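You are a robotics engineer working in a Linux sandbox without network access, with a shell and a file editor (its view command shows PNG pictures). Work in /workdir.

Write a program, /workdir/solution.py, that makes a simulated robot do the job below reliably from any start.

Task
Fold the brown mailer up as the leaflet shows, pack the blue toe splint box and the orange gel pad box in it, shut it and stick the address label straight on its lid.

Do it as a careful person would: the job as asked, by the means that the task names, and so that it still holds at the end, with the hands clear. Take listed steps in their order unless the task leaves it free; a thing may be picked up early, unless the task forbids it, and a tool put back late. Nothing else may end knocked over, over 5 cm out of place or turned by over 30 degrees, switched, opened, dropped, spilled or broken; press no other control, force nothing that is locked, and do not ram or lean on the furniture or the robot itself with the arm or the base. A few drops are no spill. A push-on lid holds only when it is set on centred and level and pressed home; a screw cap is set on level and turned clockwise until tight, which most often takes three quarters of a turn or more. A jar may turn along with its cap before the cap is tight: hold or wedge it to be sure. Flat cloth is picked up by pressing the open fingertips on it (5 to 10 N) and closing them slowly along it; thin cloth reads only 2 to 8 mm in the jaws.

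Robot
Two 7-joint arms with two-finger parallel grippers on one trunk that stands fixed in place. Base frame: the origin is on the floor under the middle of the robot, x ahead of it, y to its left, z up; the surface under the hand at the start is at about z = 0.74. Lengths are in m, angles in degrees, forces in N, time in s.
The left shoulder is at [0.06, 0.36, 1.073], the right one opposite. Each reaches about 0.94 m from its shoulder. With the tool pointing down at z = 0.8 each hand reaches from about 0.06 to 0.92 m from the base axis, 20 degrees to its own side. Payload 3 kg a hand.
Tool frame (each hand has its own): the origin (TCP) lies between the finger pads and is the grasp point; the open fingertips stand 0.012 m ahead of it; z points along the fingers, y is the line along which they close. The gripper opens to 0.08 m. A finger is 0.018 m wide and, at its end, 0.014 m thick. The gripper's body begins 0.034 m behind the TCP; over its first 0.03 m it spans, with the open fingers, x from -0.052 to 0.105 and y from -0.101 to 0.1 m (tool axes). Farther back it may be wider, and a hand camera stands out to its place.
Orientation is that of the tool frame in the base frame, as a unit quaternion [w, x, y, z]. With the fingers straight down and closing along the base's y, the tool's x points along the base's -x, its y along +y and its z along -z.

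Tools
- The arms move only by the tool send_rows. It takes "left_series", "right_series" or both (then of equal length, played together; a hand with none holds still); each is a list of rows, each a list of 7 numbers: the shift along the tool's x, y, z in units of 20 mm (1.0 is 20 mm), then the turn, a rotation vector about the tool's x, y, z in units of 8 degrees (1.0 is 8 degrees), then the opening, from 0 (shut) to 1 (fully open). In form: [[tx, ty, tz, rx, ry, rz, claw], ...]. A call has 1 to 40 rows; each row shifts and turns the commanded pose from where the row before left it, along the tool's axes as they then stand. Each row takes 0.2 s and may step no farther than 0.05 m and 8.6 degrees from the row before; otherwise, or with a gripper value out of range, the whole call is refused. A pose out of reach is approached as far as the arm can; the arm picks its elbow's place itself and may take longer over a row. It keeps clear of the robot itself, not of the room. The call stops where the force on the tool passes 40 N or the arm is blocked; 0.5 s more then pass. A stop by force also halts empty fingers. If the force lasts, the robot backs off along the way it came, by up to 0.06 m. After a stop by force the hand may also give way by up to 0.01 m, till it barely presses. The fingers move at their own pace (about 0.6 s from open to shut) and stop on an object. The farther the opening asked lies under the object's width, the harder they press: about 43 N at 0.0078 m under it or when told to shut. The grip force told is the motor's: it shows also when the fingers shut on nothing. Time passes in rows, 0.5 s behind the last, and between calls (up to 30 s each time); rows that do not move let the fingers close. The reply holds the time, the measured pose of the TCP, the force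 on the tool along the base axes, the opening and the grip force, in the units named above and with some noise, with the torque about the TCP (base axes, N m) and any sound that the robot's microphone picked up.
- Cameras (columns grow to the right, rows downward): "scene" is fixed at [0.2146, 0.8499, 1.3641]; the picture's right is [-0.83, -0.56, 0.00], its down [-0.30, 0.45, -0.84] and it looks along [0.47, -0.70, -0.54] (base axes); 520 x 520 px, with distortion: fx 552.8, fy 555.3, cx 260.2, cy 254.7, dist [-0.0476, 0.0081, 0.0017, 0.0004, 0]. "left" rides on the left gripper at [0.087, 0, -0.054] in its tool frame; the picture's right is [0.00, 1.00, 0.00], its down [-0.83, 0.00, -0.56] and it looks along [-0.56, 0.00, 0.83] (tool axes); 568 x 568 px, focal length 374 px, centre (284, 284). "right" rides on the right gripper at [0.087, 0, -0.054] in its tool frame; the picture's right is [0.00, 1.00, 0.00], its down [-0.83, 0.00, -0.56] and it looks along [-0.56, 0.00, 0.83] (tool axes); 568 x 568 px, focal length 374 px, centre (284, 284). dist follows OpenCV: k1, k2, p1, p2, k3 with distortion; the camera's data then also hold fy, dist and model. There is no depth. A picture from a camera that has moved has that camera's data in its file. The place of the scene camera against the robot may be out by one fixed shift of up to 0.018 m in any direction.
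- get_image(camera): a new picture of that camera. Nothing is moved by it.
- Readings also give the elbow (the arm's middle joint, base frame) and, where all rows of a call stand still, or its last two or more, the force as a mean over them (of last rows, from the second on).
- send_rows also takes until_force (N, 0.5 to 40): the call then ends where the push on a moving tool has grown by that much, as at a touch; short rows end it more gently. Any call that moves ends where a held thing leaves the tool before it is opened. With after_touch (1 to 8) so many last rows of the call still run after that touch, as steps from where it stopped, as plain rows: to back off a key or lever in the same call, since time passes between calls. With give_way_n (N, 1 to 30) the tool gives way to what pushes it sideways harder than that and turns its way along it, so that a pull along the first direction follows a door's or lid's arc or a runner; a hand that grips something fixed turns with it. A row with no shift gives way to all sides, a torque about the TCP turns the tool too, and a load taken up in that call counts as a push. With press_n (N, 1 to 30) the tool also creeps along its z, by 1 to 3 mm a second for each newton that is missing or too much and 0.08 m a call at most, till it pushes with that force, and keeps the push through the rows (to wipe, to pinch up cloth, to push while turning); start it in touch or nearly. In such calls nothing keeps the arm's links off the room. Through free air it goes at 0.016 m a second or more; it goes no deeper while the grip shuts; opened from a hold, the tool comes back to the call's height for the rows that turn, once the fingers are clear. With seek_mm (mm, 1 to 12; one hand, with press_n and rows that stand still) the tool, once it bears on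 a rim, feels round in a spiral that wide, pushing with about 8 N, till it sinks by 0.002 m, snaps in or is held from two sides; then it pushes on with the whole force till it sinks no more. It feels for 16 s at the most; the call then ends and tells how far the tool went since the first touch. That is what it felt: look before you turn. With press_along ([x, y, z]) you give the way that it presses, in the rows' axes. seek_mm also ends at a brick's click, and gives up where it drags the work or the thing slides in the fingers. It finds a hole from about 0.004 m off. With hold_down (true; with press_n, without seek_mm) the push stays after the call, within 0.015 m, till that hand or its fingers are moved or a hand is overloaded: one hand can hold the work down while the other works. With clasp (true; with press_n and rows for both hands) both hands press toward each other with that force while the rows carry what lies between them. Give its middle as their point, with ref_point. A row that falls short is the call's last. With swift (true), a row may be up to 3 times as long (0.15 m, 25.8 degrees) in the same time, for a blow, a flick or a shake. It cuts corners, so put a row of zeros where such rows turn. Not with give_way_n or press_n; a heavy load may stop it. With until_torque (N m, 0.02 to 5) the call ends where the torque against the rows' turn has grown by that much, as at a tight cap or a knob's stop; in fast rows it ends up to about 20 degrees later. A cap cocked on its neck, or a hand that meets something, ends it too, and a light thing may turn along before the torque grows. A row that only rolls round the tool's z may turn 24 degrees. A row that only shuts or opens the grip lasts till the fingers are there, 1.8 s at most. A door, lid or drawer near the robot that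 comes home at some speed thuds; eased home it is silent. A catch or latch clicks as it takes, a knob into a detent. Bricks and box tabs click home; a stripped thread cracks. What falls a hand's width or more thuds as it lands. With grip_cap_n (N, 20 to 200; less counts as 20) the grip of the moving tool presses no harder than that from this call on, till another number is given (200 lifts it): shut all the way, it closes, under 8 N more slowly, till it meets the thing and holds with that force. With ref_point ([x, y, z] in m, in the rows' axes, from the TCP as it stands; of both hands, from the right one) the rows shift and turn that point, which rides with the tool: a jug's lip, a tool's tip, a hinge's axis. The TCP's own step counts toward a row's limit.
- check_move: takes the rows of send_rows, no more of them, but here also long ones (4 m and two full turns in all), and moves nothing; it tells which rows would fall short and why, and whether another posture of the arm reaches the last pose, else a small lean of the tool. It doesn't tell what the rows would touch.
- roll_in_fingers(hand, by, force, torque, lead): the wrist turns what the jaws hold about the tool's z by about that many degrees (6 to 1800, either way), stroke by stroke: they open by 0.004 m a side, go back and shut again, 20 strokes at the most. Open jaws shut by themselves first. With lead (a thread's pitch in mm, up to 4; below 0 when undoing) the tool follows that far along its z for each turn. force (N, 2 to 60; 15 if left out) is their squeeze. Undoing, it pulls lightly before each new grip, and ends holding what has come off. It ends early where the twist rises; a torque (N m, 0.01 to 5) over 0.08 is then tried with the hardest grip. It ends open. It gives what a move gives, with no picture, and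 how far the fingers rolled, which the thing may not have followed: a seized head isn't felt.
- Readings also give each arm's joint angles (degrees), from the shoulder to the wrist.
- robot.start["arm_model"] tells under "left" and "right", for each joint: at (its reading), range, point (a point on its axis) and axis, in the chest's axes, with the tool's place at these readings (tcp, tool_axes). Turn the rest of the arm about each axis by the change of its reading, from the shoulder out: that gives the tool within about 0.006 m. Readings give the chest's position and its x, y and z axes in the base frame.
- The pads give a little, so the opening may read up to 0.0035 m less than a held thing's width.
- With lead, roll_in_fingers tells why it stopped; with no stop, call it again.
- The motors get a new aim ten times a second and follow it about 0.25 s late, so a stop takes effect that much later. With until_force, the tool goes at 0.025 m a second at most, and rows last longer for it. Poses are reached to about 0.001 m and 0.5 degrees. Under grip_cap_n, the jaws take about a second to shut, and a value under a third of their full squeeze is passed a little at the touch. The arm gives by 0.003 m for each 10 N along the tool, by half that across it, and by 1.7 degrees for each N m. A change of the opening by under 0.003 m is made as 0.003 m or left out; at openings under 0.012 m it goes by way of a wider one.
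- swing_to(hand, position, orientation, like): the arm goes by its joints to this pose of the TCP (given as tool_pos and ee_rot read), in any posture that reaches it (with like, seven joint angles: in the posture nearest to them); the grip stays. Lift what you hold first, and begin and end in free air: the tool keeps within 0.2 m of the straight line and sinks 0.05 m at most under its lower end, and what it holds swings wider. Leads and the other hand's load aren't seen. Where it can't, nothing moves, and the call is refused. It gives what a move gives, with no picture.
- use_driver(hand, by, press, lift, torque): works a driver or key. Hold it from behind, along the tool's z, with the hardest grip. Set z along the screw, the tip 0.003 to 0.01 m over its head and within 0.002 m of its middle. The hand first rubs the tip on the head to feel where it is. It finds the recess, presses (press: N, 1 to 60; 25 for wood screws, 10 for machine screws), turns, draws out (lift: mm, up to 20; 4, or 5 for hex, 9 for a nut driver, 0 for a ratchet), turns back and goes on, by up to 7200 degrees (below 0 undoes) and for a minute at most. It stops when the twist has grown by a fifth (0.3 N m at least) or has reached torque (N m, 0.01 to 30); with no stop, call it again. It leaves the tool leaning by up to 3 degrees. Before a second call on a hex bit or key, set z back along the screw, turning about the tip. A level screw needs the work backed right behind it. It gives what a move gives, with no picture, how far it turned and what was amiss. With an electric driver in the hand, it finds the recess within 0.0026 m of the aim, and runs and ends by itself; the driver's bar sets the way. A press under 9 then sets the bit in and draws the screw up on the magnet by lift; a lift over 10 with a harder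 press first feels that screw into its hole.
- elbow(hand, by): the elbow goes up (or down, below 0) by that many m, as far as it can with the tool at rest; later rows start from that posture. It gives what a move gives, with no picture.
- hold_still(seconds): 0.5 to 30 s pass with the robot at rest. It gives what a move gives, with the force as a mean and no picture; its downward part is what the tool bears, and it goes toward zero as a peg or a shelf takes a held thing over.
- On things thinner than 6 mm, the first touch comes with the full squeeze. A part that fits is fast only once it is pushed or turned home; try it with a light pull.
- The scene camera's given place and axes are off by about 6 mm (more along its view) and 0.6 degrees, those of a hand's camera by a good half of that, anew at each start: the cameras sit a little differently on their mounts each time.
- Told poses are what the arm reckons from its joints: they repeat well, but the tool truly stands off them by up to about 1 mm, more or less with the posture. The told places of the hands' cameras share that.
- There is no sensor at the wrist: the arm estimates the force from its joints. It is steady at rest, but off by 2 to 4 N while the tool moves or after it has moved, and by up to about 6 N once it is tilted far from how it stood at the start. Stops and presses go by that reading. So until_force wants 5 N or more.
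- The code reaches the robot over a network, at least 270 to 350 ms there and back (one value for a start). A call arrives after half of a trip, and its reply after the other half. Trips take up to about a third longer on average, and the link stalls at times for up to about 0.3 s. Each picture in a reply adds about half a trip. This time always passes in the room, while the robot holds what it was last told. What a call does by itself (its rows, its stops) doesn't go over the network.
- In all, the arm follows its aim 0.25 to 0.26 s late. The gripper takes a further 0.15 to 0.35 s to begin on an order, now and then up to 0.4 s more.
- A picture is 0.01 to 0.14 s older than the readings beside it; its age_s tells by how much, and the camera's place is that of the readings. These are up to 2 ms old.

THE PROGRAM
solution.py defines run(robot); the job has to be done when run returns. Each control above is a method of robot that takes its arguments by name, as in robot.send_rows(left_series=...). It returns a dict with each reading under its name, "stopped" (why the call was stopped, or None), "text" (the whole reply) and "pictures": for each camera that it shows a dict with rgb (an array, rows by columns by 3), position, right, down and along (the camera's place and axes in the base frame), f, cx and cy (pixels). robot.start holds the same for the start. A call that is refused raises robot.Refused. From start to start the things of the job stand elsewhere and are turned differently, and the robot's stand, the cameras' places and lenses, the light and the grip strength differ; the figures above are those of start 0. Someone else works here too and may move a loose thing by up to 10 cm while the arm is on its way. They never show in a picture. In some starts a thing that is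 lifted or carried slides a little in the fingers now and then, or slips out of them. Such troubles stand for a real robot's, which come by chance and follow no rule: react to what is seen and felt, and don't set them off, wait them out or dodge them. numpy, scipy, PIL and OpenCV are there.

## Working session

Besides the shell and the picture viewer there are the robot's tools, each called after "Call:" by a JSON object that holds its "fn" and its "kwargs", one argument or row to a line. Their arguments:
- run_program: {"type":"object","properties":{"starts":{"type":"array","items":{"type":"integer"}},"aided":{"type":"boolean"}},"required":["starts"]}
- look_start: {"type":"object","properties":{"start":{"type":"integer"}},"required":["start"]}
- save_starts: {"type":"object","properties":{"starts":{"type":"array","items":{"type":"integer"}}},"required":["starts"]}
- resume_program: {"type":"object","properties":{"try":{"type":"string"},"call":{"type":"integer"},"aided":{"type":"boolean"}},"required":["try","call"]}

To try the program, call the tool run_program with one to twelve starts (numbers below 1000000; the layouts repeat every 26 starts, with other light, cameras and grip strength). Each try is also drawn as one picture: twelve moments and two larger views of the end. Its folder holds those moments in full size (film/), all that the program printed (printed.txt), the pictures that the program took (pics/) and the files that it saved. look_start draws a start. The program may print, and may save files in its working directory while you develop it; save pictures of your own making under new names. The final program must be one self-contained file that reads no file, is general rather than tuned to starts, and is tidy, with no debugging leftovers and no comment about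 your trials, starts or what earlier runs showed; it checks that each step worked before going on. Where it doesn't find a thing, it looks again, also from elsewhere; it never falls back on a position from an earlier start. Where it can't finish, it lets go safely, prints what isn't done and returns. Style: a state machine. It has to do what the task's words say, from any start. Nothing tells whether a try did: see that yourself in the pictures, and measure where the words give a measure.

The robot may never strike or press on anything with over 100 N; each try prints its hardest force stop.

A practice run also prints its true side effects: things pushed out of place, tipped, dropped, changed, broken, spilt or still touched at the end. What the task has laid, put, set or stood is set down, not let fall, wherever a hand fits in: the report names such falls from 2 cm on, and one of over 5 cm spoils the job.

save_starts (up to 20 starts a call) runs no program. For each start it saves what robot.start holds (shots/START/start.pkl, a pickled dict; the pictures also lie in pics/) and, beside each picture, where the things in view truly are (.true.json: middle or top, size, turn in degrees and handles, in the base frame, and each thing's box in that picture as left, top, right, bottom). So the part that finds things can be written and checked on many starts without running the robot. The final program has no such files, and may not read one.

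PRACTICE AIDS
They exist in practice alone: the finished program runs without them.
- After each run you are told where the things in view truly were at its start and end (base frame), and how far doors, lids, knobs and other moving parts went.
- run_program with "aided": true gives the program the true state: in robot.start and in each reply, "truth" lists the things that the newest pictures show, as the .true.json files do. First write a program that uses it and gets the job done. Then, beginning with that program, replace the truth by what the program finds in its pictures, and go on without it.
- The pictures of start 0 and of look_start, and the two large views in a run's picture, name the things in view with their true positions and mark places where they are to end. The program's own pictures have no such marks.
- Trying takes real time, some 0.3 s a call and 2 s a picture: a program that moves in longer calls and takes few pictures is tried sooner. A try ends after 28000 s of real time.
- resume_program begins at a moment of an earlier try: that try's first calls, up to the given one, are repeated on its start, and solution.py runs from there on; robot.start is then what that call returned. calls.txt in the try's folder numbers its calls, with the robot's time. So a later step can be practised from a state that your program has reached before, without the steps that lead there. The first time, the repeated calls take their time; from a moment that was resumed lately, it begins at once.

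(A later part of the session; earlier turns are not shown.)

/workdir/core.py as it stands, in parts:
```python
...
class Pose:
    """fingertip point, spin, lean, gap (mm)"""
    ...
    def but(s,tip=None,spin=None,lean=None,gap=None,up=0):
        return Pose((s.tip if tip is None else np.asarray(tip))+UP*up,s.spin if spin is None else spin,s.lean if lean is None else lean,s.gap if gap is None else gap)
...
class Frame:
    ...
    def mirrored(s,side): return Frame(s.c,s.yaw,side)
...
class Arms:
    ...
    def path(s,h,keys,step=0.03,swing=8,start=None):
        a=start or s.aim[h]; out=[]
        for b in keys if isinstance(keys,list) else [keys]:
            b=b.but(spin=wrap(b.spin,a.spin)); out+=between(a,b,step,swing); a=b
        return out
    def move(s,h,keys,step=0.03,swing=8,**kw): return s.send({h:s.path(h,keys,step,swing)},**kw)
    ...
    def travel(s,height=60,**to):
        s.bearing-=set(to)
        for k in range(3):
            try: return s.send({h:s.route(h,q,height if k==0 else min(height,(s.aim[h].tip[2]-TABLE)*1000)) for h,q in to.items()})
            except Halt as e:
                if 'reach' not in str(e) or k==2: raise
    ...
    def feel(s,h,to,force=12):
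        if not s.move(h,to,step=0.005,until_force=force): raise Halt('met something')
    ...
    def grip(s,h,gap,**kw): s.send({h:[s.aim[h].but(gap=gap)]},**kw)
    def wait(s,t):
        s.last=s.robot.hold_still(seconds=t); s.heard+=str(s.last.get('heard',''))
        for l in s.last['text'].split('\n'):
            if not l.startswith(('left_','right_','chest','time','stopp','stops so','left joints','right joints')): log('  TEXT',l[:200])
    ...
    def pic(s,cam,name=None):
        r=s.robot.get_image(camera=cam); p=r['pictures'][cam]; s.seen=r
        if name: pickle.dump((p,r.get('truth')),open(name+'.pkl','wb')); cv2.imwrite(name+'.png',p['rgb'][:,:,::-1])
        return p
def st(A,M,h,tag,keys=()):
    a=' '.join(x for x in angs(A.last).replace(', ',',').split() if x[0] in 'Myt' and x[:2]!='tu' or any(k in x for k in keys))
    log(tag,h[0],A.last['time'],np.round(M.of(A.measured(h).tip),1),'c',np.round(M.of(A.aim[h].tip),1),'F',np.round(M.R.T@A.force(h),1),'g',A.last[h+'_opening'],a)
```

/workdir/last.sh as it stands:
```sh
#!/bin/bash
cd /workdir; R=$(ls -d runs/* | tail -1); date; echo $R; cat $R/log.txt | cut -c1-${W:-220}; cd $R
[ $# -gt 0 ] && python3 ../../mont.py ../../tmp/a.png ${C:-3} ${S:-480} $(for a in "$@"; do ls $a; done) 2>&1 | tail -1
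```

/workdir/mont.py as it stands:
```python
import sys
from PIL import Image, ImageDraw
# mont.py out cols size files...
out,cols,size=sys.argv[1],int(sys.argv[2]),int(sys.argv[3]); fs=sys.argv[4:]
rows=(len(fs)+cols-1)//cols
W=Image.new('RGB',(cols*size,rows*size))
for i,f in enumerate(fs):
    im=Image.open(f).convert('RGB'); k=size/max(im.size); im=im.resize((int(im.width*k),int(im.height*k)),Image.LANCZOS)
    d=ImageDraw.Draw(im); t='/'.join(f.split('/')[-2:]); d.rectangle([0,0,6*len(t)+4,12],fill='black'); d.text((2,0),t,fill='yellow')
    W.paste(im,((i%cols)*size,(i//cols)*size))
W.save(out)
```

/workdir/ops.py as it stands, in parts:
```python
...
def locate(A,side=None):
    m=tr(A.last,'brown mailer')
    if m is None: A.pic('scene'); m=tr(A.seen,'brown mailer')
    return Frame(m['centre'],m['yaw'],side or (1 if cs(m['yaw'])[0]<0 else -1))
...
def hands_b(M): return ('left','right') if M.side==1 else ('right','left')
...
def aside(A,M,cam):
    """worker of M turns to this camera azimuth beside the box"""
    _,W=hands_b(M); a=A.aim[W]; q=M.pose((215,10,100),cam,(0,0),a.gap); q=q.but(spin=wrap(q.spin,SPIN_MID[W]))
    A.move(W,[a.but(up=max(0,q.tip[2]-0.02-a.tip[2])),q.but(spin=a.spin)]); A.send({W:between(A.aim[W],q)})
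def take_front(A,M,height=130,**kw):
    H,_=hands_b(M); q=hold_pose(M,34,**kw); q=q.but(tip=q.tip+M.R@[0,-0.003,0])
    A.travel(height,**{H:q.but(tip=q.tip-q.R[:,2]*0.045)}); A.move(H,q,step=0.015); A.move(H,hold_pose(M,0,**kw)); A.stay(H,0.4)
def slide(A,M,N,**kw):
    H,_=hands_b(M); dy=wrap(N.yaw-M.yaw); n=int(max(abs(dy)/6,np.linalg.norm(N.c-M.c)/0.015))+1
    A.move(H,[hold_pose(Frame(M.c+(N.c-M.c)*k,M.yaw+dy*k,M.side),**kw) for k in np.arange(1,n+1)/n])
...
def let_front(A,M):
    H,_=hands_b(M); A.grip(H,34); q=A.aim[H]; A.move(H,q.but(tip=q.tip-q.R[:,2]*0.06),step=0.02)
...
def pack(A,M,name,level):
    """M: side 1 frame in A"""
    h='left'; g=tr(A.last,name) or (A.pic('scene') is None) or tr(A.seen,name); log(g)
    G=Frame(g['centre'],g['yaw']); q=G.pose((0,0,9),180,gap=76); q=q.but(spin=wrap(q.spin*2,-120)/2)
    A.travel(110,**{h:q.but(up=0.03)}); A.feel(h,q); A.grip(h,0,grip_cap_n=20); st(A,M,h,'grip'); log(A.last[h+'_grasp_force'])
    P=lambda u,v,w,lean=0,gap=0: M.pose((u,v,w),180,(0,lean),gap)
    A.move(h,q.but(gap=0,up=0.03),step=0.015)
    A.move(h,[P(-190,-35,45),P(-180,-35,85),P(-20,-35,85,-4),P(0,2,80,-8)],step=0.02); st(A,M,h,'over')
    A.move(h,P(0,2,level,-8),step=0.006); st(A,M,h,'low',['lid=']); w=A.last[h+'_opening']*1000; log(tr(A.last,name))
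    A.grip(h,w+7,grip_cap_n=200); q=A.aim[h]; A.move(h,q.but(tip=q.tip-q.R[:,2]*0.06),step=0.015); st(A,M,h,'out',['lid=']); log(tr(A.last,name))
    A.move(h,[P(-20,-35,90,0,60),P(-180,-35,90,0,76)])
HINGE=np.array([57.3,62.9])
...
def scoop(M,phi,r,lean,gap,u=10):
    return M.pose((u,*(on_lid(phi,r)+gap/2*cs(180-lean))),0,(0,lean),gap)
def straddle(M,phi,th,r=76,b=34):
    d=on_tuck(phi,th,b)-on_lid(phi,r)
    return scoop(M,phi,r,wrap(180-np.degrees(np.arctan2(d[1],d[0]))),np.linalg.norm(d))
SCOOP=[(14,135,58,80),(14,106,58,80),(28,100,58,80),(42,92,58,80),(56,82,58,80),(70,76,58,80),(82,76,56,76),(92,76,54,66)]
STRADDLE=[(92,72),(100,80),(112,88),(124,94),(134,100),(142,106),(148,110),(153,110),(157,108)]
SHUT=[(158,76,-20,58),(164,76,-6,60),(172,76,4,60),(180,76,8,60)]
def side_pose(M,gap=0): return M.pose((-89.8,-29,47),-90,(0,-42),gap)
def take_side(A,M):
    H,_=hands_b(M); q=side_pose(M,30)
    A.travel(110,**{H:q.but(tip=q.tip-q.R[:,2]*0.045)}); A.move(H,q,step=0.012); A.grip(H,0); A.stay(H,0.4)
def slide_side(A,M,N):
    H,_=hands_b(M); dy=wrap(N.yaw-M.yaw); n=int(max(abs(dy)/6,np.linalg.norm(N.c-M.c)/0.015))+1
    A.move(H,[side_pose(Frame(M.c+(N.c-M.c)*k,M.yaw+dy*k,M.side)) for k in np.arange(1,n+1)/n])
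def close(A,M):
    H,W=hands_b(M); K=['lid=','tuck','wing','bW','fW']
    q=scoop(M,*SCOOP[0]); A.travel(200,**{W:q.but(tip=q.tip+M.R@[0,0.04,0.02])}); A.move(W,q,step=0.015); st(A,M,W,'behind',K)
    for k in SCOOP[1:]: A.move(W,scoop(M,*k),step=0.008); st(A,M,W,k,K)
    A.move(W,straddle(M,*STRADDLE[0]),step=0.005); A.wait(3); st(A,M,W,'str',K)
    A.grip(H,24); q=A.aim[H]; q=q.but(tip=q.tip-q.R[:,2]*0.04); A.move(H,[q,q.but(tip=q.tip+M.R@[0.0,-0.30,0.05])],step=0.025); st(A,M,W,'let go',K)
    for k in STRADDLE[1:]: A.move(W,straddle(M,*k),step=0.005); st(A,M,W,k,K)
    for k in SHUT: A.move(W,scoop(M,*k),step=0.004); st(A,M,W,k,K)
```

View /workdir/tmp/a.png

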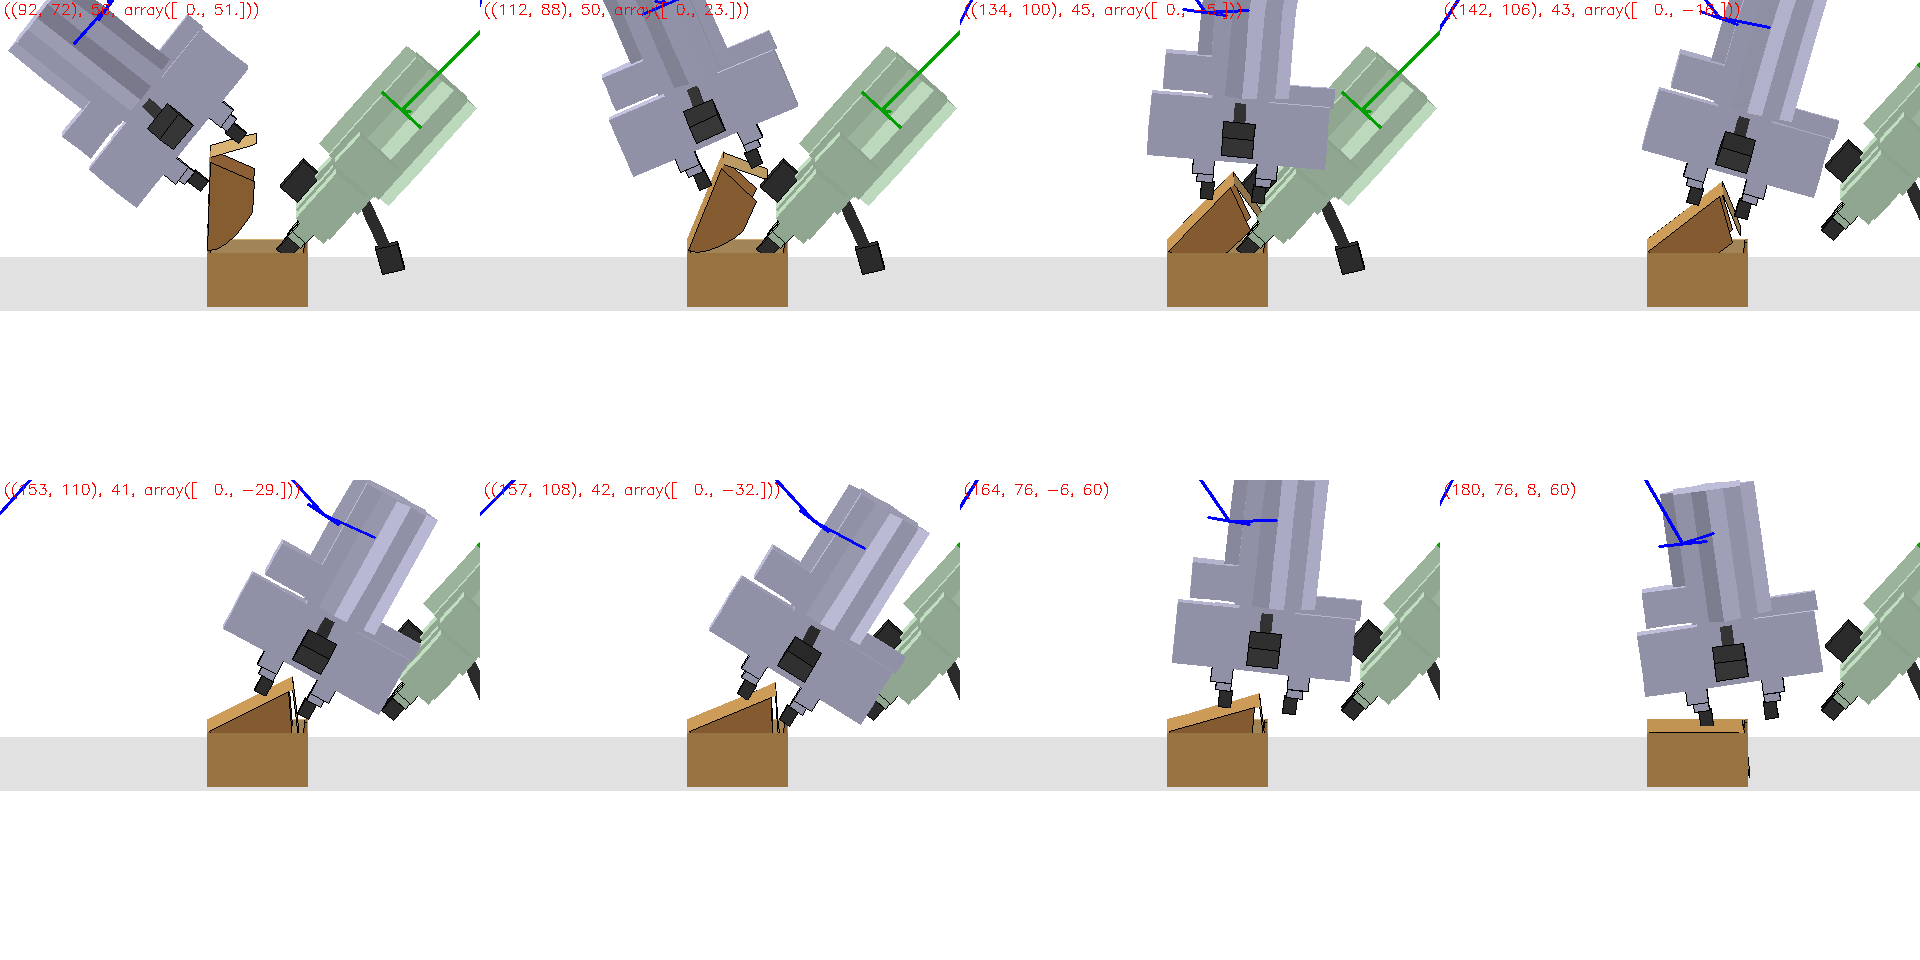

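```bash
cd /workdir && python3 - <<'E'
s=open('ops.py').read()
i=s.index("def close(A,M):")
s=s[:i]+'''def close(A,M):
    H,W=hands_b(M); K=['lid=','tuck','wing','bW','fW']
    q=scoop(M,*SCOOP[0]); A.travel(200,**{W:q.but(tip=q.tip+M.R@[0,0.04,0.02])}); A.move(W,q,step=0.015); st(A,M,W,'behind',K)
    for k in SCOOP[1:]: A.move(W,scoop(M,*k),step=0.008); st(A,M,W,k,K)
    for k in STRADDLE[:3]: A.move(W,straddle(M,*k),step=0.005); st(A,M,W,k,K)
    A.wait(5); st(A,M,W,'str',K)
    A.grip(H,20); q=A.aim[H]; q=q.but(tip=q.tip-q.R[:,2]*0.03); A.move(H,[q,q.but(tip=q.tip+M.R@[0.0,-0.25,0.05])],step=0.025); st(A,M,W,'let go',K)
    for k in STRADDLE[3:]: A.move(W,straddle(M,*k),step=0.005); st(A,M,W,k,K)
    for k in SHUT: A.move(W,scoop(M,*k),step=0.004); st(A,M,W,k,K)
'''
s=s.replace("STRADDLE=[(92,72),(100,80),(112,88),","STRADDLE=[(92,72),(100,80),(108,86),(116,90),")
s=s.replace("q=side_pose(M,30)","q=side_pose(M,24)").replace("A.travel(110,**{H:q.but(tip=q.tip-q.R[:,2]*0.045)}); A.move(H,q,step=0.012); A.grip(H,0)","A.travel(110,**{H:q.but(up=0.03)}); A.move(H,q,step=0.012); A.grip(H,0)")
open('ops.py','w').write(s)
E
cat > solution.py <<'E'
import sys; sys.path.insert(0,'/workdir')
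from ops import *
import ops
def run(robot):
    A=Arms(robot); M=locate(A,-1); log(M.c,M.yaw)
    A.travel(100,left=Pose((0.52,0.40,0.96),0,gap=80))
    take_side(A,M); N=Frame((0.53,0.05),0,-1); slide_side(A,M,N); A.pic('scene','slid'); M=locate(A,-1); log(M.c,M.yaw)
    close(A,N); A.pic('scene','closed')
E
```

```text
(no output)
```

Call:
{"fn": "resume_program", "kwargs": {
  "try": "054_start9",
  "call": 224,
  "aided": true
}}

```text
start 9: the program crashed; ended at 622 s after 6 calls; force stops 0; side effects: parcel right side is still touched; parcel right inner is still touched; picture: runs/056_start9/film.png
truly, at the start (base frame, m): brown mailer middle [0.536, 0.162, 0.741], turned -81.0 degrees; blue toe splint box middle [0.604, 0.457, 0.749], turned 46.0 degrees; brown mailer inside top [0.54, 0.163, 0.743], turned -81.0 degrees; orange gel pad box middle [0.804, 0.395, 0.748], turned 15.0 degrees; address label middle [0.719, -0.194, 0.815], turned -58.0 degrees; brown mailer left inner wall middle [0.507, 0.351, 0.741], turned to 0.0 degrees (shut 90.0, open 0.0); brown mailer left wall top middle [0.512, 0.318, 0.741], turned to 0.0 degrees (shut 90.0, open 0.0); brown mailer left outer wall middle [0.517, 0.285, 0.741], turned to -0.0 degrees (shut 90.0, open 0.0); brown mailer left back ear middle [0.603, 0.289, 0.741], turned to 0.0 degrees (shut 90.0, open 0.0); brown mailer left front ear middle [0.434, 0.263, 0.741], turned to -0.0 degrees (shut 90.0, open 0.0); brown mailer right inner wall middle [0.565, -0.027, 0.741], turned to 0.0 degrees (shut 90.0, open 0.0); brown mailer right wall top middle [0.56, 0.006, 0.741], turned to 0.0 degrees (shut 90.0, open 0.0); brown mailer right outer wall middle [0.555, 0.04,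 0.741], turned to -0.0 degrees (shut 90.0, open 0.0); brown mailer right back ear middle [0.638, 0.062, 0.741], turned to 0.0 degrees (shut 90.0, open 0.0); brown mailer left lid wing middle [0.691, 0.292, 0.741], turned to 0.0 degrees (shut 90.0, open 0.0); label feeder middle [0.755, -0.172, 0.777], turned -58.0 degrees
truly, at the end (base frame, m): brown mailer middle [0.494, 0.059, 0.742], turned -76.0 degrees; blue toe splint box middle [0.498, 0.06, 0.752], turned 103.0 degrees; orange gel pad box middle [0.498, 0.058, 0.77], turned -77.0 degrees; address label middle [0.719, -0.194, 0.815], turned -58.0 degrees; brown mailer right front ear middle [0.486, -0.036, 0.771], turned to 89.5 degrees (shut 90.0, open 0.0); brown mailer right wall top middle [0.517, -0.028, 0.803], turned to 87.6 degrees (shut 90.0, open 0.0); brown mailer right inner wall middle [0.516, -0.025, 0.773], turned to 92.8 degrees (shut 90.0, open 0.0); brown mailer right outer wall middle [0.517, -0.032, 0.772], turned to 89.6 degrees (shut 90.0, open 0.0); brown mailer right back ear middle [0.547, -0.021, 0.771], turned to 89.5 degrees (shut 90.0, open 0.0); brown mailer front wall middle [0.439, 0.045, 0.772], turned to 89.3 degrees (shut 90.0, open 0.0); brown mailer back wall middle [0.55, 0.073, 0.772], turned to 89.3 degrees (shut 90.0, open 0.0); brown mailer right lid wing middle [0.607, 0.001, 0.849], turned to 85.5 degrees (shut 90.0, open 0.0); brown mailer lid middle [0.596, 0.085, 0.83], turned to -59.7 degrees (shut 90.0, open 0.0); brown mailer left inner wall middle [0.473, 0.143, 0.773], turned to 90.3 degrees (shut 90.0, open 0.0); brown mailer left wall top middle [0.472, 0.147, 0.803], turned to 89.0 degrees (shut 90.0, open 0.0); brown mailer left outer wall middle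 [0.472, 0.15, 0.772], turned to 89.5 degrees (shut 90.0, open 0.0)
truly, parts that move: brown mailer left inner wall turns from 90 (shut) to 0 (open) degrees: 0 at the start, 0 to 90.3 on the way, 90.3 at the end; brown mailer left wall top turns from 90 (shut) to 0 (open) degrees: 0 at the start, 0 to 89 on the way, 89 at the end; brown mailer left outer wall turns from 90 (shut) to 0 (open) degrees: -0 at the start, -0 to 89.5 on the way, 89.5 at the end; brown mailer left back ear turns from 90 (shut) to 0 (open) degrees: 0 at the start, 0 to 0 on the way, 0 at the end; brown mailer left front ear turns from 90 (shut) to 0 (open) degrees: -0 at the start, -0 to -0 on the way, -0 at the end; brown mailer right inner wall turns from 90 (shut) to 0 (open) degrees: 0 at the start, 0 to 92.8 on the way, 92.8 at the end; brown mailer right wall top turns from 90 (shut) to 0 (open) degrees: 0 at the start, 0 to 87.6 on the way, 87.6 at the end; brown mailer right outer wall turns from 90 (shut) to 0 (open) degrees: -0 at the start, -0 to 89.7 on the way, 89.6 at the end
Traceback (most recent call last):
  File "solution.py", line 7, in run
    take_side(A,M); N=Frame((0.53,0.05),0,-1); slide_side(A,M,N); A.pic('scene','slid'); M=locate(A,-1); log(M.c,M.yaw)
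                                               ~~~~~~~~~~^^^^^^^
  File "/workdir/ops.py", line 191, in slide_side
    A.move(H,[side_pose(Frame(M.c+(N.c-M.c)*k,M.yaw+dy*k,M.side)) for k in np.arange(1,n+1)/n])
    ~~~~~~^^^^^^^^^^^^^^^^^^^^^^^^^^^^^^^^^^^^^^^^^^^^^^^^^^^^^^^^^^^^^^^^^^^^^^^^^^^^^^^^^^^^^
  File "/workdir/core.py", line 78, in move
    def move(s,h,keys,step=0.03,swing=8,**kw): return s.send({h:s.path(h,keys,step,swing)},**kw)
                                                      ~~~~~~^^^^^^^^^^^^^^^^^^^^^^^^^^^^^^^^^^^^
  File "/workdir/core.py", line 66, in send
    if short: raise Halt(short[0])
              ^^^^^^^^^^^^^^^^^^^^
core.Halt: right hand out of reach, approached as far as the arm can
```

```bash
cd /workdir && ./last.sh
```

```text
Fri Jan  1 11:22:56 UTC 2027
runs/056_start9
[0.488 0.059 0.74 ] -91.0
  TEXT right hand out of reach, approached as far as the arm can: row 3 (row 3: joint 6 at its end (1 is at the shoulder); short by 0.004 m and 2.0 degrees)
```

```bash
cd /workdir && cat runs/054_start9/log.txt | cut -c1-200; sed -n 180,226p runs/054_start9/calls.txt | tr '\n' ';'
```

```text
d l 517.6 [88.6 -5.9 28.1] c [90. -6. 28.] F [-1.7  1.   3.1] g 0.0341 M[0.428,0.079,0.742] y-90 t1 bW=87.8 fW=86.5 LbE=89.8 LfE=89.8 LoutW=90.3
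pinch l 523.0 [89.6 -1.7 29.6] c [90. -2. 28.] F [ 1.  -0.3  8.7] g 0.0092 M[0.429,0.078,0.742] y-91 t0 bW=86.7 fW=86.2 LbE=89.8 LfE=89.8 LoutW=90.3
down l 525.6 [89.5 -1.4 29.3] c [90. -2. 26.] F [ 1.3 -2.5 13.6] g 0.0092 M[0.429,0.077,0.742] y-91 t0 bW=86.8 fW=86 LbE=89.7 LfE=89.7 LoutW=90.2
down l 526.7 [89.3 -1.4 29.1] c [90. -2. 24.] F [ 3.5 -0.8 20.4] g 0.0092 M[0.429,0.077,0.742] y-91 t0 bW=86.9 fW=86 LbE=89.8 LfE=89.8 LoutW=90.3
down l 527.7 [89.2 -1.3 28.2] c [90. -2. 22.] F [ 0.8 -1.5 20.6] g 0.0095 M[0.429,0.077,0.742] y-91 t0 bW=87 fW=85.9 LbE=89.6 LfE=89.6 LoutW=90
  TEXT heard: click, click
down l 528.8 [89.  -1.2 27.9] c [90. -2. 20.] F [ 1.7 -3.4 26.5] g 0.0095 M[0.429,0.077,0.742] y-91 t0 bW=88.2 fW=86 LbE=89.9 LfE=90 LoutW=90.4
wait l 531.7 [89.  -1.2 27.6] c [90. -2. 20.] F [ 1.4 -2.5 25. ] g 0.0095 M[0.429,0.077,0.742] y-91 t0 bW=88.7 fW=86.1 LbE=89.8 LfE=89.8 LoutW=90.3
home l 539.5 [94.9  0.  17.8] c [97. -2. 12.] F [ 0.1  3.  18.7] g 0.0345 M[0.428,0.078,0.741] y-91 t0 bW=89.1 fW=86.4 LbE=89.5 LfE=89.5 LoutW=89.7
up l 541.7 [94.7 -2.3 89.6] c [95. -2. 90.] F [-0.4  0.9  0.8] g 0.0345 M[0.429,0.079,0.744] y-91 t3 bW=89.1 fW=88.5 LbE=89.5 LfE=89.5 LoutW=89.5
[0.489 0.059 0.74 ] -91.0
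{'name': 'blue toe splint box', 'centre': [0.604, 0.457, 0.749], 'size': [0.105, 0.048, 0.018], 'yaw': 46.0, 'tilt': 0, 'foot_top_z': [0.74, 0.758]}
grip l 565.5 [-398.7  108.3    9. ] c [-399.9  108.     9. ] F [0.6 0.3 0.9] g 0.0464 M[0.489,0.059,0.741] y-91 t0
19.4
over l 573.2 [ 1.3  2.2 79.9] c [ 0.  2. 80.] F [0.6 0.6 0.4] g 0.0464 M[0.489,0.059,0.741] y-91 t0
low l 575.8 [ 1.1  2.3 27.1] c [ 0.  2. 27.] F [0.9 0.2 1.1] g 0.0464 M[0.489,0.059,0.741] y-91 t0 lid=-59.6
{'name': 'blue toe splint box', 'centre': [0.492, 0.059, 0.767], 'size': [0.105, 0.048, 0.018], 'yaw': 89.0, 'tilt': 8, 'foot_top_z': [0.755, 0.78]}
out l 579.2 [ 0.8 -6.6 86.5] c [-0.  -6.4 86.4] F [-0.2  0.9  0.5] g 0.0535 M[0.489,0.059,0.741] y-91 t0 lid=-59.6
{'name': 'blue toe splint box', 'centre': [0.492, 0.059, 0.752], 'size': [0.105, 0.048, 0.018], 'yaw': 89.0, 'tilt': 0, 'foot_top_z': [0.743, 0.761]}
{'name': 'orange gel pad box', 'centre': [0.804, 0.395, 0.748], 'size': [0.085, 0.05, 0.017], 'yaw': 15.0, 'tilt': 0, 'foot_top_z': [0.74, 0.757]}
grip l 591.5 [-341.2  308.7    9.5] c [-341.4  309.1    9. ] F [0.2 0.9 1. ] g 0.0486 M[0.489,0.059,0.741] y-91 t0
17.6
over l 600.4 [ 0.9  2.3 79.2] c [ 0.  2. 80.] F [-0.3  0.8 -0.7] g 0.0486 M[0.489,0.059,0.741] y-91 t0
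low l 603.1 [ 0.8  2.2 32.5] c [ 0.  2. 31.] F [-0.4  1.7  3.9] g 0.0488 M[0.489,0.059,0.741] y-91 t0 lid=-59.6
{'name': 'orange gel pad box', 'centre': [0.491, 0.058, 0.772], 'size': [0.085, 0.05, 0.017], 'yaw': -92.0, 'tilt': 7, 'foot_top_z': [0.761, 0.784]}
out l 607.1 [ 0.6 -6.8 90. ] c [-0.  -6.4 90.4] F [0.8 1.8 1. ] g 0.0557 M[0.488,0.059,0.741] y-91 t0 lid=-59.6
{'name': 'orange gel pad box', 'centre': [0.491, 0.058, 0.769], 'size': [0.085, 0.05, 0.017], 'yaw': -91.0, 'tilt': 0, 'foot_top_z': [0.761, 0.778]}
180 507.7 s send_rows;181 511.7 s send_rows;182 513.8 s send_rows;183 517.6 s send_rows;184 518.7 s send_rows;185 520.2 s send_rows;186 523.0 s hold_still;187 524.6 s send_rows;188 525.6 s send_rows;189 526.7 s send_rows;190 527.7 s send_rows;191 528.8 s send_rows;192 531.7 s hold_still;193 533.0 s send_rows;194 534.5 s send_rows;195 536.5 s send_rows;196 539.5 s hold_still;197 541.7 s send_rows;198 543.8 s send_rows;199 544.8 s send_rows;200 546.6 s send_rows;201 548.1 s send_rows;202 549.6 s send_rows;203 551.8 s send_rows;204 555.2 s send_rows;205 555.5 s get_image;206 560.8 s send_rows;207 563.0 s send_rows;208 565.5 s send_rows;209 566.9 s send_rows;210 573.2 s send_rows;211 575.8 s send_rows;212 577.6 s send_rows;213 579.2 s send_rows;214 582.4 s send_rows;215 586.9 s send_rows;216 589.2 s send_rows;217 591.5 s send_rows;218 592.9 s send_rows;219 600.4 s send_rows;220 603.1 s send_rows;221 605.4 s send_rows;222 607.1 s send_rows;223 609.6 s send_rows;224 610.0 s get_image;
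```

```bash
cd /workdir && python3 - <<'E'
s=open('ops.py').read()
s=s.replace("A.move(h,[P(-190,-35,45),P(-180,-35,85),P(-20,-35,85,-4),P(0,2,80,-8)],step=0.02)","A.move(h,[P(170,270,45),P(170,-35,45),P(165,-35,85),P(20,-35,85,-4),P(0,2,80,-8)],step=0.02)")
s=s.replace("A.move(h,[P(-20,-35,90,0,60),P(-180,-35,90,0,76)])","A.move(h,[P(0,-25,100,0,60),P(0,-25,190,0,76)])")
s=s.replace("A.travel(110,**{h:q.but(up=0.03)}); A.feel(h,q)","A.travel(190,**{h:q.but(up=0.03)}); A.feel(h,q)")
open('ops.py','w').write(s)
E
cat > solution.py <<'E'
import sys; sys.path.insert(0,'/workdir')
from ops import *
import ops
def run(robot):
    A=Arms(robot); M=locate(A,-1); log(M.c,M.yaw)
    aside(A,M,-90); A.travel(200,left=Pose((0.56,0.42,0.94),0,gap=76))
    N=Frame((0.515,0.04),0,-1); slide(A,M,N); let_front(A,N); A.travel(130,right=Pose((0.55,-0.25,0.90),90,gap=24)); A.pic('scene','box')
    M=locate(A,1); log(M.c,M.yaw)
    pack(A,M,'blue toe splint box',27); pack(A,M,'orange gel pad box',33); A.pic('scene','packed')
    M=locate(A,-1); log(M.c,M.yaw)
    q=scoop(M,*SCOOP[0]); A.travel(200,left=q.but(tip=q.tip+M.R@[0,0.04,0.02]))
    take_side(A,M)
    close(A,M); A.pic('scene','closed')
E
python3 - <<'E'
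s=open('/workdir/ops.py').read()
s=s.replace("    q=scoop(M,*SCOOP[0]); A.travel(200,**{W:q.but(tip=q.tip+M.R@[0,0.04,0.02])}); A.move(W,q,step=0.015)","    q=scoop(M,*SCOOP[0]); A.move(W,q,step=0.015)")
open('/workdir/ops.py','w').write(s)
E
```

```text
(no output)
```

Call:
{"fn": "resume_program", "kwargs": {
  "try": "054_start9",
  "call": 197,
  "aided": true
}}

```text
start 9: the program crashed; ended at 621 s after 31 calls; force stops 0; side effects: parcel on the floor; picture: runs/057_start9/film.png
truly, at the start (base frame, m): brown mailer middle [0.536, 0.162, 0.741], turned -81.0 degrees; blue toe splint box middle [0.604, 0.457, 0.749], turned 46.0 degrees; brown mailer inside top [0.54, 0.163, 0.743], turned -81.0 degrees; orange gel pad box middle [0.804, 0.395, 0.748], turned 15.0 degrees; address label middle [0.719, -0.194, 0.815], turned -58.0 degrees; brown mailer left inner wall middle [0.507, 0.351, 0.741], turned to 0.0 degrees (shut 90.0, open 0.0); brown mailer left wall top middle [0.512, 0.318, 0.741], turned to 0.0 degrees (shut 90.0, open 0.0); brown mailer left outer wall middle [0.517, 0.285, 0.741], turned to -0.0 degrees (shut 90.0, open 0.0); brown mailer left back ear middle [0.603, 0.289, 0.741], turned to 0.0 degrees (shut 90.0, open 0.0); brown mailer left front ear middle [0.434, 0.263, 0.741], turned to -0.0 degrees (shut 90.0, open 0.0); brown mailer right inner wall middle [0.565, -0.027, 0.741], turned to 0.0 degrees (shut 90.0, open 0.0); brown mailer right wall top middle [0.56, 0.006, 0.741], turned to 0.0 degrees (shut 90.0, open 0.0); brown mailer right outer wall middle [0.555, 0.04, 0.741], turned to -0.0 degrees (shut 90.0, open 0.0); brown mailer right back ear middle [0.638, 0.062, 0.741], turned to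 0.0 degrees (shut 90.0, open 0.0); brown mailer left lid wing middle [0.691, 0.292, 0.741], turned to 0.0 degrees (shut 90.0, open 0.0); label feeder middle [0.755, -0.172, 0.777], turned -58.0 degrees
truly, at the end (base frame, m): brown mailer middle [0.413, -0.26, 0.045], turned -113.0 degrees; blue toe splint box middle [0.516, 0.038, 0.749], turned 179.0 degrees; brown mailer inside top [0.416, -0.261, 0.043], turned -113.0 degrees; orange gel pad box middle [0.516, 0.038, 0.766], turned -1.0 degrees; address label middle [0.719, -0.194, 0.815], turned -58.0 degrees; label feeder middle [0.755, -0.172, 0.777], turned -58.0 degrees
truly, parts that move: brown mailer left inner wall turns from 90 (shut) to 0 (open) degrees: 0 at the start, 0 to 110.3 on the way, 90.3 at the end; brown mailer left wall top turns from 90 (shut) to 0 (open) degrees: 0 at the start, 0 to 99 on the way, 89 at the end; brown mailer left outer wall turns from 90 (shut) to 0 (open) degrees: -0 at the start, -0 to 90.4 on the way, 89.5 at the end; brown mailer left back ear turns from 90 (shut) to 0 (open) degrees: 0 at the start, 0 to 90 on the way, 89.5 at the end; brown mailer left front ear turns from 90 (shut) to 0 (open) degrees: -0 at the start, -0 to 90 on the way, 89.5 at the end; brown mailer right inner wall turns from 90 (shut) to 0 (open) degrees: 0 at the start, 0 to 91.6 on the way, 91.6 at the end; brown mailer right wall top turns from 90 (shut) to 0 (open) degrees: 0 at the start, 0 to 88 on the way, 87.7 at the end; brown mailer right outer wall turns from 90 (shut) to 0 (open) degrees: -0 at the start, -0 to 89.6 on the way, 89.6 at the end
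Traceback (most recent call last):
  File "solution.py", line 11, in run
    q=scoop(M,*SCOOP[0]); A.travel(200,left=q.but(tip=q.tip+M.R@[0,0.04,0.02]))
                          ~~~~~~~~^^^^^^^^^^^^^^^^^^^^^^^^^^^^^^^^^^^^^^^^^^^^^
  File "/workdir/core.py", line 88, in travel
    try: return s.send({h:s.route(h,q,height if k==0 else min(height,(s.aim[h].tip[2]-TABLE)*1000)) for h,q in to.items()})
                ~~~~~~^^^^^^^^^^^^^^^^^^^^^^^^^^^^^^^^^^^^^^^^^^^^^^^^^^^^^^^^^^^^^^^^^^^^^^^^^^^^^^^^^^^^^^^^^^^^^^^^^^^^^
  File "/workdir/core.py", line 66, in send
    if short: raise Halt(short[0])
              ^^^^^^^^^^^^^^^^^^^^
core.Halt: left hand out of reach, approached as far as the arm can
```

```bash
cd /workdir && ./last.sh
```

```text
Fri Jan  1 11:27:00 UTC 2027
runs/057_start9
[0.429 0.079 0.74 ] -91.0
[0.515 0.037 0.74 ] -1.0
{'name': 'blue toe splint box', 'centre': [0.604, 0.457, 0.749], 'size': [0.105, 0.048, 0.018], 'yaw': 46.0, 'tilt': 0, 'foot_top_z': [0.74, 0.758]}
grip l 568.9 [ 82.5 419.8   7.5] c [ 81.7 421.5   9. ] F [-0.3 -0.5  1.2] g 0.0464 M[0.515,0.037,0.741] y-1 t0
19.0
  TEXT heard: thud
over l 581.6 [ 0.2 -0.1 80.6] c [ 0.  2. 80.] F [-0.2  0.4 -0.7] g 0.0464 M[0.385,-0.253,0.041] y-108 t45
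low l 584.2 [ 0.9  0.1 27.9] c [ 0.  2. 27.] F [1.4 0.  0.4] g 0.0464 M[0.413,-0.26,0.045] y-113 t52
{'name': 'blue toe splint box', 'centre': [0.516, 0.037, 0.77], 'size': [0.105, 0.048, 0.018], 'yaw': 179.0, 'tilt': 8, 'foot_top_z': [0.757, 0.782]}
out l 587.4 [ 0.5 -7.8 87.6] c [ 0.  -6.4 86.4] F [0.3 0.7 1.1] g 0.0535 M[0.413,-0.26,0.045] y-113 t52
{'name': 'blue toe splint box', 'centre': [0.516, 0.038, 0.749], 'size': [0.105, 0.048, 0.018], 'yaw': 179.0, 'tilt': 0, 'foot_top_z': [0.74, 0.758]}
{'name': 'orange gel pad box', 'centre': [0.804, 0.395, 0.748], 'size': [0.085, 0.05, 0.017], 'yaw': 15.0, 'tilt': 0, 'foot_top_z': [0.74, 0.757]}
grip l 598.4 [283.5 360.5   9. ] c [282.7 363.    9. ] F [ 0.6 -0.6  1.9] g 0.0486 M[0.413,-0.26,0.045] y-113 t52
17.4
over l 608.4 [ 0.6 -0.1 80.2] c [ 0.  2. 80.] F [0.8 0.  0.6] g 0.0486 M[0.413,-0.26,0.045] y-113 t52
low l 610.9 [ 0.9 -0.1 33.7] c [ 0.  2. 33.] F [ 0.7 -0.4  0.6] g 0.0486 M[0.413,-0.26,0.045] y-113 t52
{'name': 'orange gel pad box', 'centre': [0.516, 0.037, 0.774], 'size': [0.085, 0.05, 0.017], 'yaw': -1.0, 'tilt': 8, 'foot_top_z': [0.761, 0.786]}
out l 614.0 [ 0.3 -8.8 93.6] c [ 0.  -6.4 92.4] F [1.2 0.6 1.3] g 0.0557 M[0.413,-0.26,0.045] y-113 t52
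{'name': 'orange gel pad box', 'centre': [0.516, 0.038, 0.766], 'size': [0.085, 0.05, 0.017], 'yaw': -1.0, 'tilt': 0, 'foot_top_z': [0.758, 0.775]}
[ 0.413 -0.26   0.74 ] -113.0
  TEXT left hand out of reach, approached as far as the arm can: row 5 (row 5: joint 1 at its end (1 is at the shoulder); short by 0.022 m and 8.0 degrees)
  TEXT left hand out of reach, approached as far as the arm can: row 1 (row 1: joint 1 at its end (1 is at the shoulder); short by 0.023 m and 8.0 degrees)
  TEXT left hand out of reach, approached as far as the arm can: row 1 (row 1: joint 1 at its end (1 is at the shoulder); short by 0.023 m and 8.0 degrees)
```

```bash
cd /workdir; ls runs/057_start9/film; sed -n 197,230p runs/057_start9/calls.txt | tr '\n' ';'
```

```text
00_512s.png
01_512s.png
02_539s.png
03_539s.png
04_558s.png
05_558s.png
06_589s.png
07_589s.png
08_616s.png
09_616s.png
10_621s.png
11_621s.png
197 541.7 s send_rows;198 543.8 s send_rows;199 544.8 s send_rows;200 547.2 s send_rows;201 551.5 s send_rows;202 552.9 s send_rows;203 554.4 s send_rows;204 558.0 s send_rows;205 558.4 s get_image;206 564.2 s send_rows;207 566.5 s send_rows;208 568.9 s send_rows;209 570.4 s send_rows;210 579.3 s send_rows;211 581.6 s send_rows;212 584.2 s send_rows;213 585.7 s send_rows;214 587.4 s send_rows;215 589.0 s send_rows;216 593.9 s send_rows;217 596.1 s send_rows;218 598.4 s send_rows;219 599.8 s send_rows;220 608.4 s send_rows;221 610.9 s send_rows;222 612.3 s send_rows;223 614.0 s send_rows;224 615.6 s send_rows;225 616.1 s get_image;226 618.1 s send_rows;227 619.7 s send_rows;228 620.7 s send_rows;
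```

View /workdir/runs/057_start9/film.png

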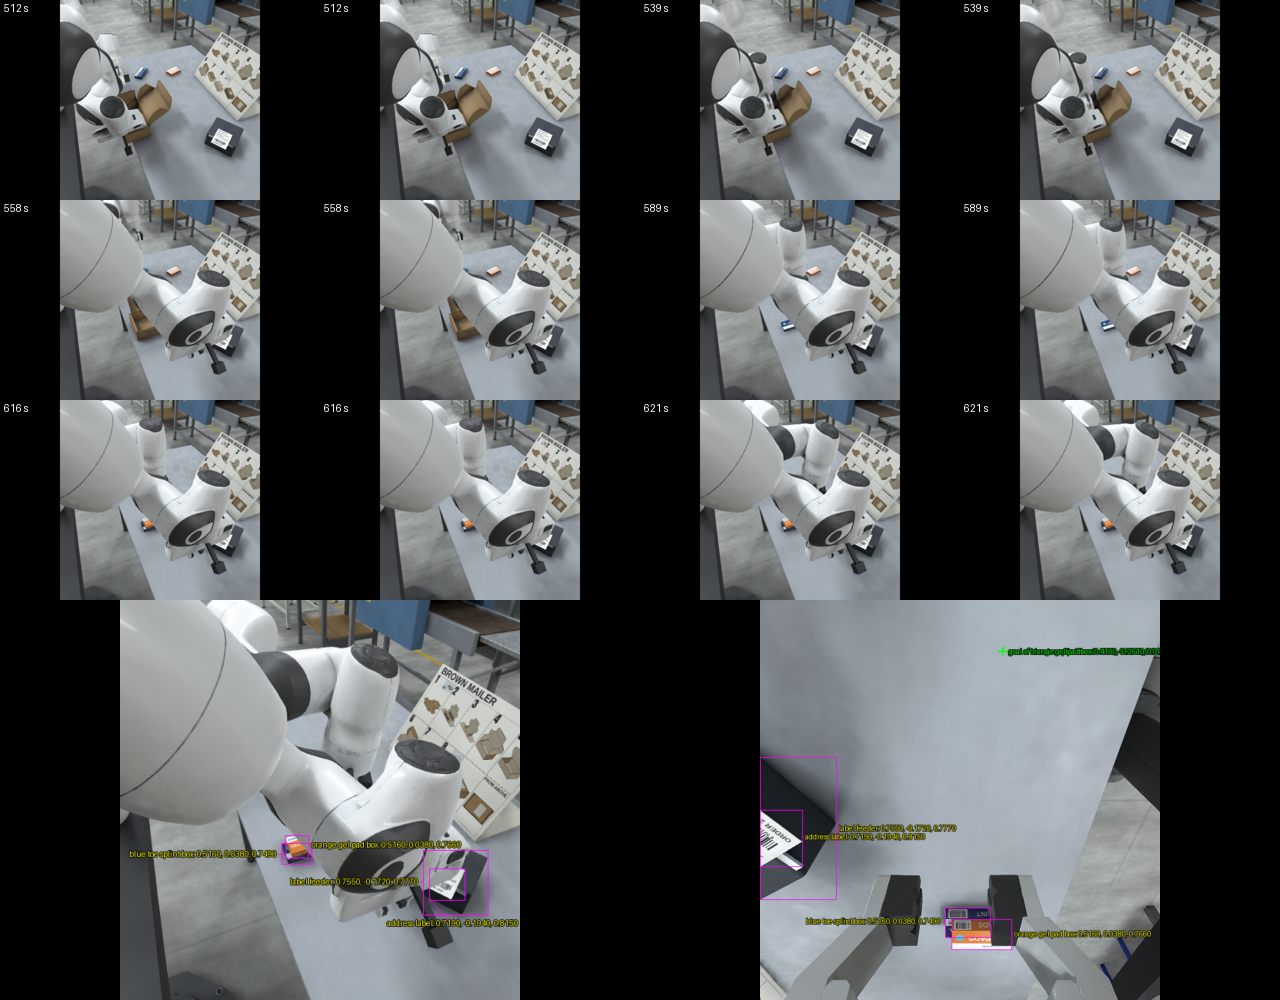

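```bash
cd /workdir && python3 - <<'E'
s=open('ops.py').read()
s=s.replace("A.move(h,[P(170,270,45),P(170,-35,45),P(165,-35,85),P(20,-35,85,-4),P(0,2,80,-8)],step=0.02)","A.move(h,[P(-190,-35,45),P(-180,-35,85),P(-20,-35,85,-4),P(0,2,80,-8)],step=0.02)")
s=s.replace("A.move(h,[P(0,-25,100,0,60),P(0,-25,190,0,76)])","A.move(h,[P(-20,-35,90,0,60),P(-180,-35,90,0,76)])")
s=s.replace("A.travel(190,**{h:q.but(up=0.03)}); A.feel(h,q)","A.travel(110,**{h:q.but(up=0.03)}); A.feel(h,q)")
open('ops.py','w').write(s)
E
cat > solution.py <<'E'
import sys; sys.path.insert(0,'/workdir')
from ops import *
def run(robot):
    A=Arms(robot); M=locate(A,-1); log(M.c,M.yaw)
    N=Frame((0.525,0.04),0,-1); q=scoop(N,*SCOOP[0])
    A.travel(100,left=q.but(tip=q.tip+N.R@[0,0.16,0.02]))
    aside(A,M.mirrored(1),0); take_front(A,M,0); slide(A,M,N); let_front(A,N); A.pic('scene','slid'); M=locate(A,-1); log(M.c,M.yaw)
    take_side(A,M)
    close(A,M); A.pic('scene','closed')
E
```

```text
(no output)
```

Call:
{"fn": "resume_program", "kwargs": {
  "try": "054_start9",
  "call": 224,
  "aided": true
}}

```text
start 9: the program crashed; ended at 681 s after 36 calls; force stops 0; side effects: parcel lid is still touched; parcel flap is still touched; picture: runs/058_start9/film.png
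truly, at the start (base frame, m): brown mailer middle [0.536, 0.162, 0.741], turned -81.0 degrees; blue toe splint box middle [0.604, 0.457, 0.749], turned 46.0 degrees; brown mailer inside top [0.54, 0.163, 0.743], turned -81.0 degrees; orange gel pad box middle [0.804, 0.395, 0.748], turned 15.0 degrees; address label middle [0.719, -0.194, 0.815], turned -58.0 degrees; brown mailer left inner wall middle [0.507, 0.351, 0.741], turned to 0.0 degrees (shut 90.0, open 0.0); brown mailer left wall top middle [0.512, 0.318, 0.741], turned to 0.0 degrees (shut 90.0, open 0.0); brown mailer left outer wall middle [0.517, 0.285, 0.741], turned to -0.0 degrees (shut 90.0, open 0.0); brown mailer left back ear middle [0.603, 0.289, 0.741], turned to 0.0 degrees (shut 90.0, open 0.0); brown mailer left front ear middle [0.434, 0.263, 0.741], turned to -0.0 degrees (shut 90.0, open 0.0); brown mailer right inner wall middle [0.565, -0.027, 0.741], turned to 0.0 degrees (shut 90.0, open 0.0); brown mailer right wall top middle [0.56, 0.006, 0.741], turned to 0.0 degrees (shut 90.0, open 0.0); brown mailer right outer wall middle [0.555, 0.04, 0.741], turned to -0.0 degrees (shut 90.0, open 0.0); brown mailer right back ear middle [0.638, 0.062, 0.741], turned to 0.0 degrees (shut 90.0, open 0.0); brown mailer left lid wing middle [0.691, 0.292, 0.741], turned to 0.0 degrees (shut 90.0, open 0.0); label feeder middle [0.755, -0.172, 0.777], turned -58.0 degrees
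truly, at the end (base frame, m): brown mailer middle [0.524, 0.001, 0.757], turned -1.0 degrees; brown mailer inside top [0.524, 0.005, 0.757], turned -1.0 degrees; orange gel pad box middle [0.525, 0.017, 0.782], turned 2.0 degrees; address label middle [0.719, -0.194, 0.815], turned -58.0 degrees; brown mailer tuck flap middle [0.523, -0.015, 0.869], turned to 94.1 degrees (shut 90.0, open 0.0); brown mailer lid middle [0.524, 0.038, 0.843], turned to 53.8 degrees (shut 90.0, open 0.0); brown mailer front wall middle [0.523, -0.045, 0.802], turned to 89.4 degrees (shut 90.0, open 0.0); brown mailer left lid wing middle [0.441, 0.021, 0.83], turned to 88.1 degrees (shut 90.0, open 0.0); brown mailer left wall top middle [0.434, 0.019, 0.816], turned to 89.0 degrees (shut 90.0, open 0.0); brown mailer right lid wing middle [0.606, 0.019, 0.83], turned to 88.1 degrees (shut 90.0, open 0.0); brown mailer back wall middle [0.524, 0.064, 0.771], turned to 90.1 degrees (shut 90.0, open 0.0); brown mailer left outer wall middle [0.43, 0.01, 0.787], turned to 89.5 degrees (shut 90.0, open 0.0); brown mailer right inner wall middle [0.61, 0.009, 0.787], turned to 92.9 degrees (shut 90.0, open 0.0); brown mailer right front ear middle [0.613, -0.022, 0.794], turned to 89.5 degrees (shut 90.0, open 0.0); brown mailer right outer wall middle [0.617, 0.008, 0.787], turned to 89.5 degrees (shut 90.0, open 0.0); brown mailer right back ear middle [0.614, 0.038, 0.776], turned to 89.5 degrees (shut 90.0, open 0.0)
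truly, parts that move: brown mailer left inner wall turns from 90 (shut) to 0 (open) degrees: 0 at the start, 0 to 0 on the way, 0 at the end; brown mailer left wall top turns from 90 (shut) to 0 (open) degrees: 0 at the start, 0 to 89 on the way, 89 at the end; brown mailer left outer wall turns from 90 (shut) to 0 (open) degrees: -0 at the start, -0 to 89.6 on the way, 89.5 at the end; brown mailer left back ear turns from 90 (shut) to 0 (open) degrees: 0 at the start, 0 to 0 on the way, 0 at the end; brown mailer left front ear turns from 90 (shut) to 0 (open) degrees: -0 at the start, -0 to -0 on the way, -0 at the end; brown mailer right inner wall turns from 90 (shut) to 0 (open) degrees: 0 at the start, 0 to 92.9 on the way, 92.9 at the end; brown mailer right wall top turns from 90 (shut) to 0 (open) degrees: 0 at the start, 0 to 88.1 on the way, 86.4 at the end; brown mailer right outer wall turns from 90 (shut) to 0 (open) degrees: -0 at the start, -0 to 89.7 on the way, 89.5 at the end
Traceback (most recent call last):
  File "solution.py", line 9, in run
    close(A,M); A.pic('scene','closed')
    ~~~~~^^^^^
  File "/workdir/ops.py", line 199, in close
    for k in STRADDLE[3:]: A.move(W,straddle(M,*k),step=0.005); st(A,M,W,k,K)
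                           ~~~~~~^^^^^^^^^^^^^^^^^^^^^^^^^^^^^
  File "/workdir/core.py", line 78, in move
    def move(s,h,keys,step=0.03,swing=8,**kw): return s.send({h:s.path(h,keys,step,swing)},**kw)
                                                      ~~~~~~^^^^^^^^^^^^^^^^^^^^^^^^^^^^^^^^^^^^
  File "/workdir/core.py", line 66, in send
    if short: raise Halt(short[0])
              ^^^^^^^^^^^^^^^^^^^^
core.Halt: left hand out of reach, approached as far as the arm can
```

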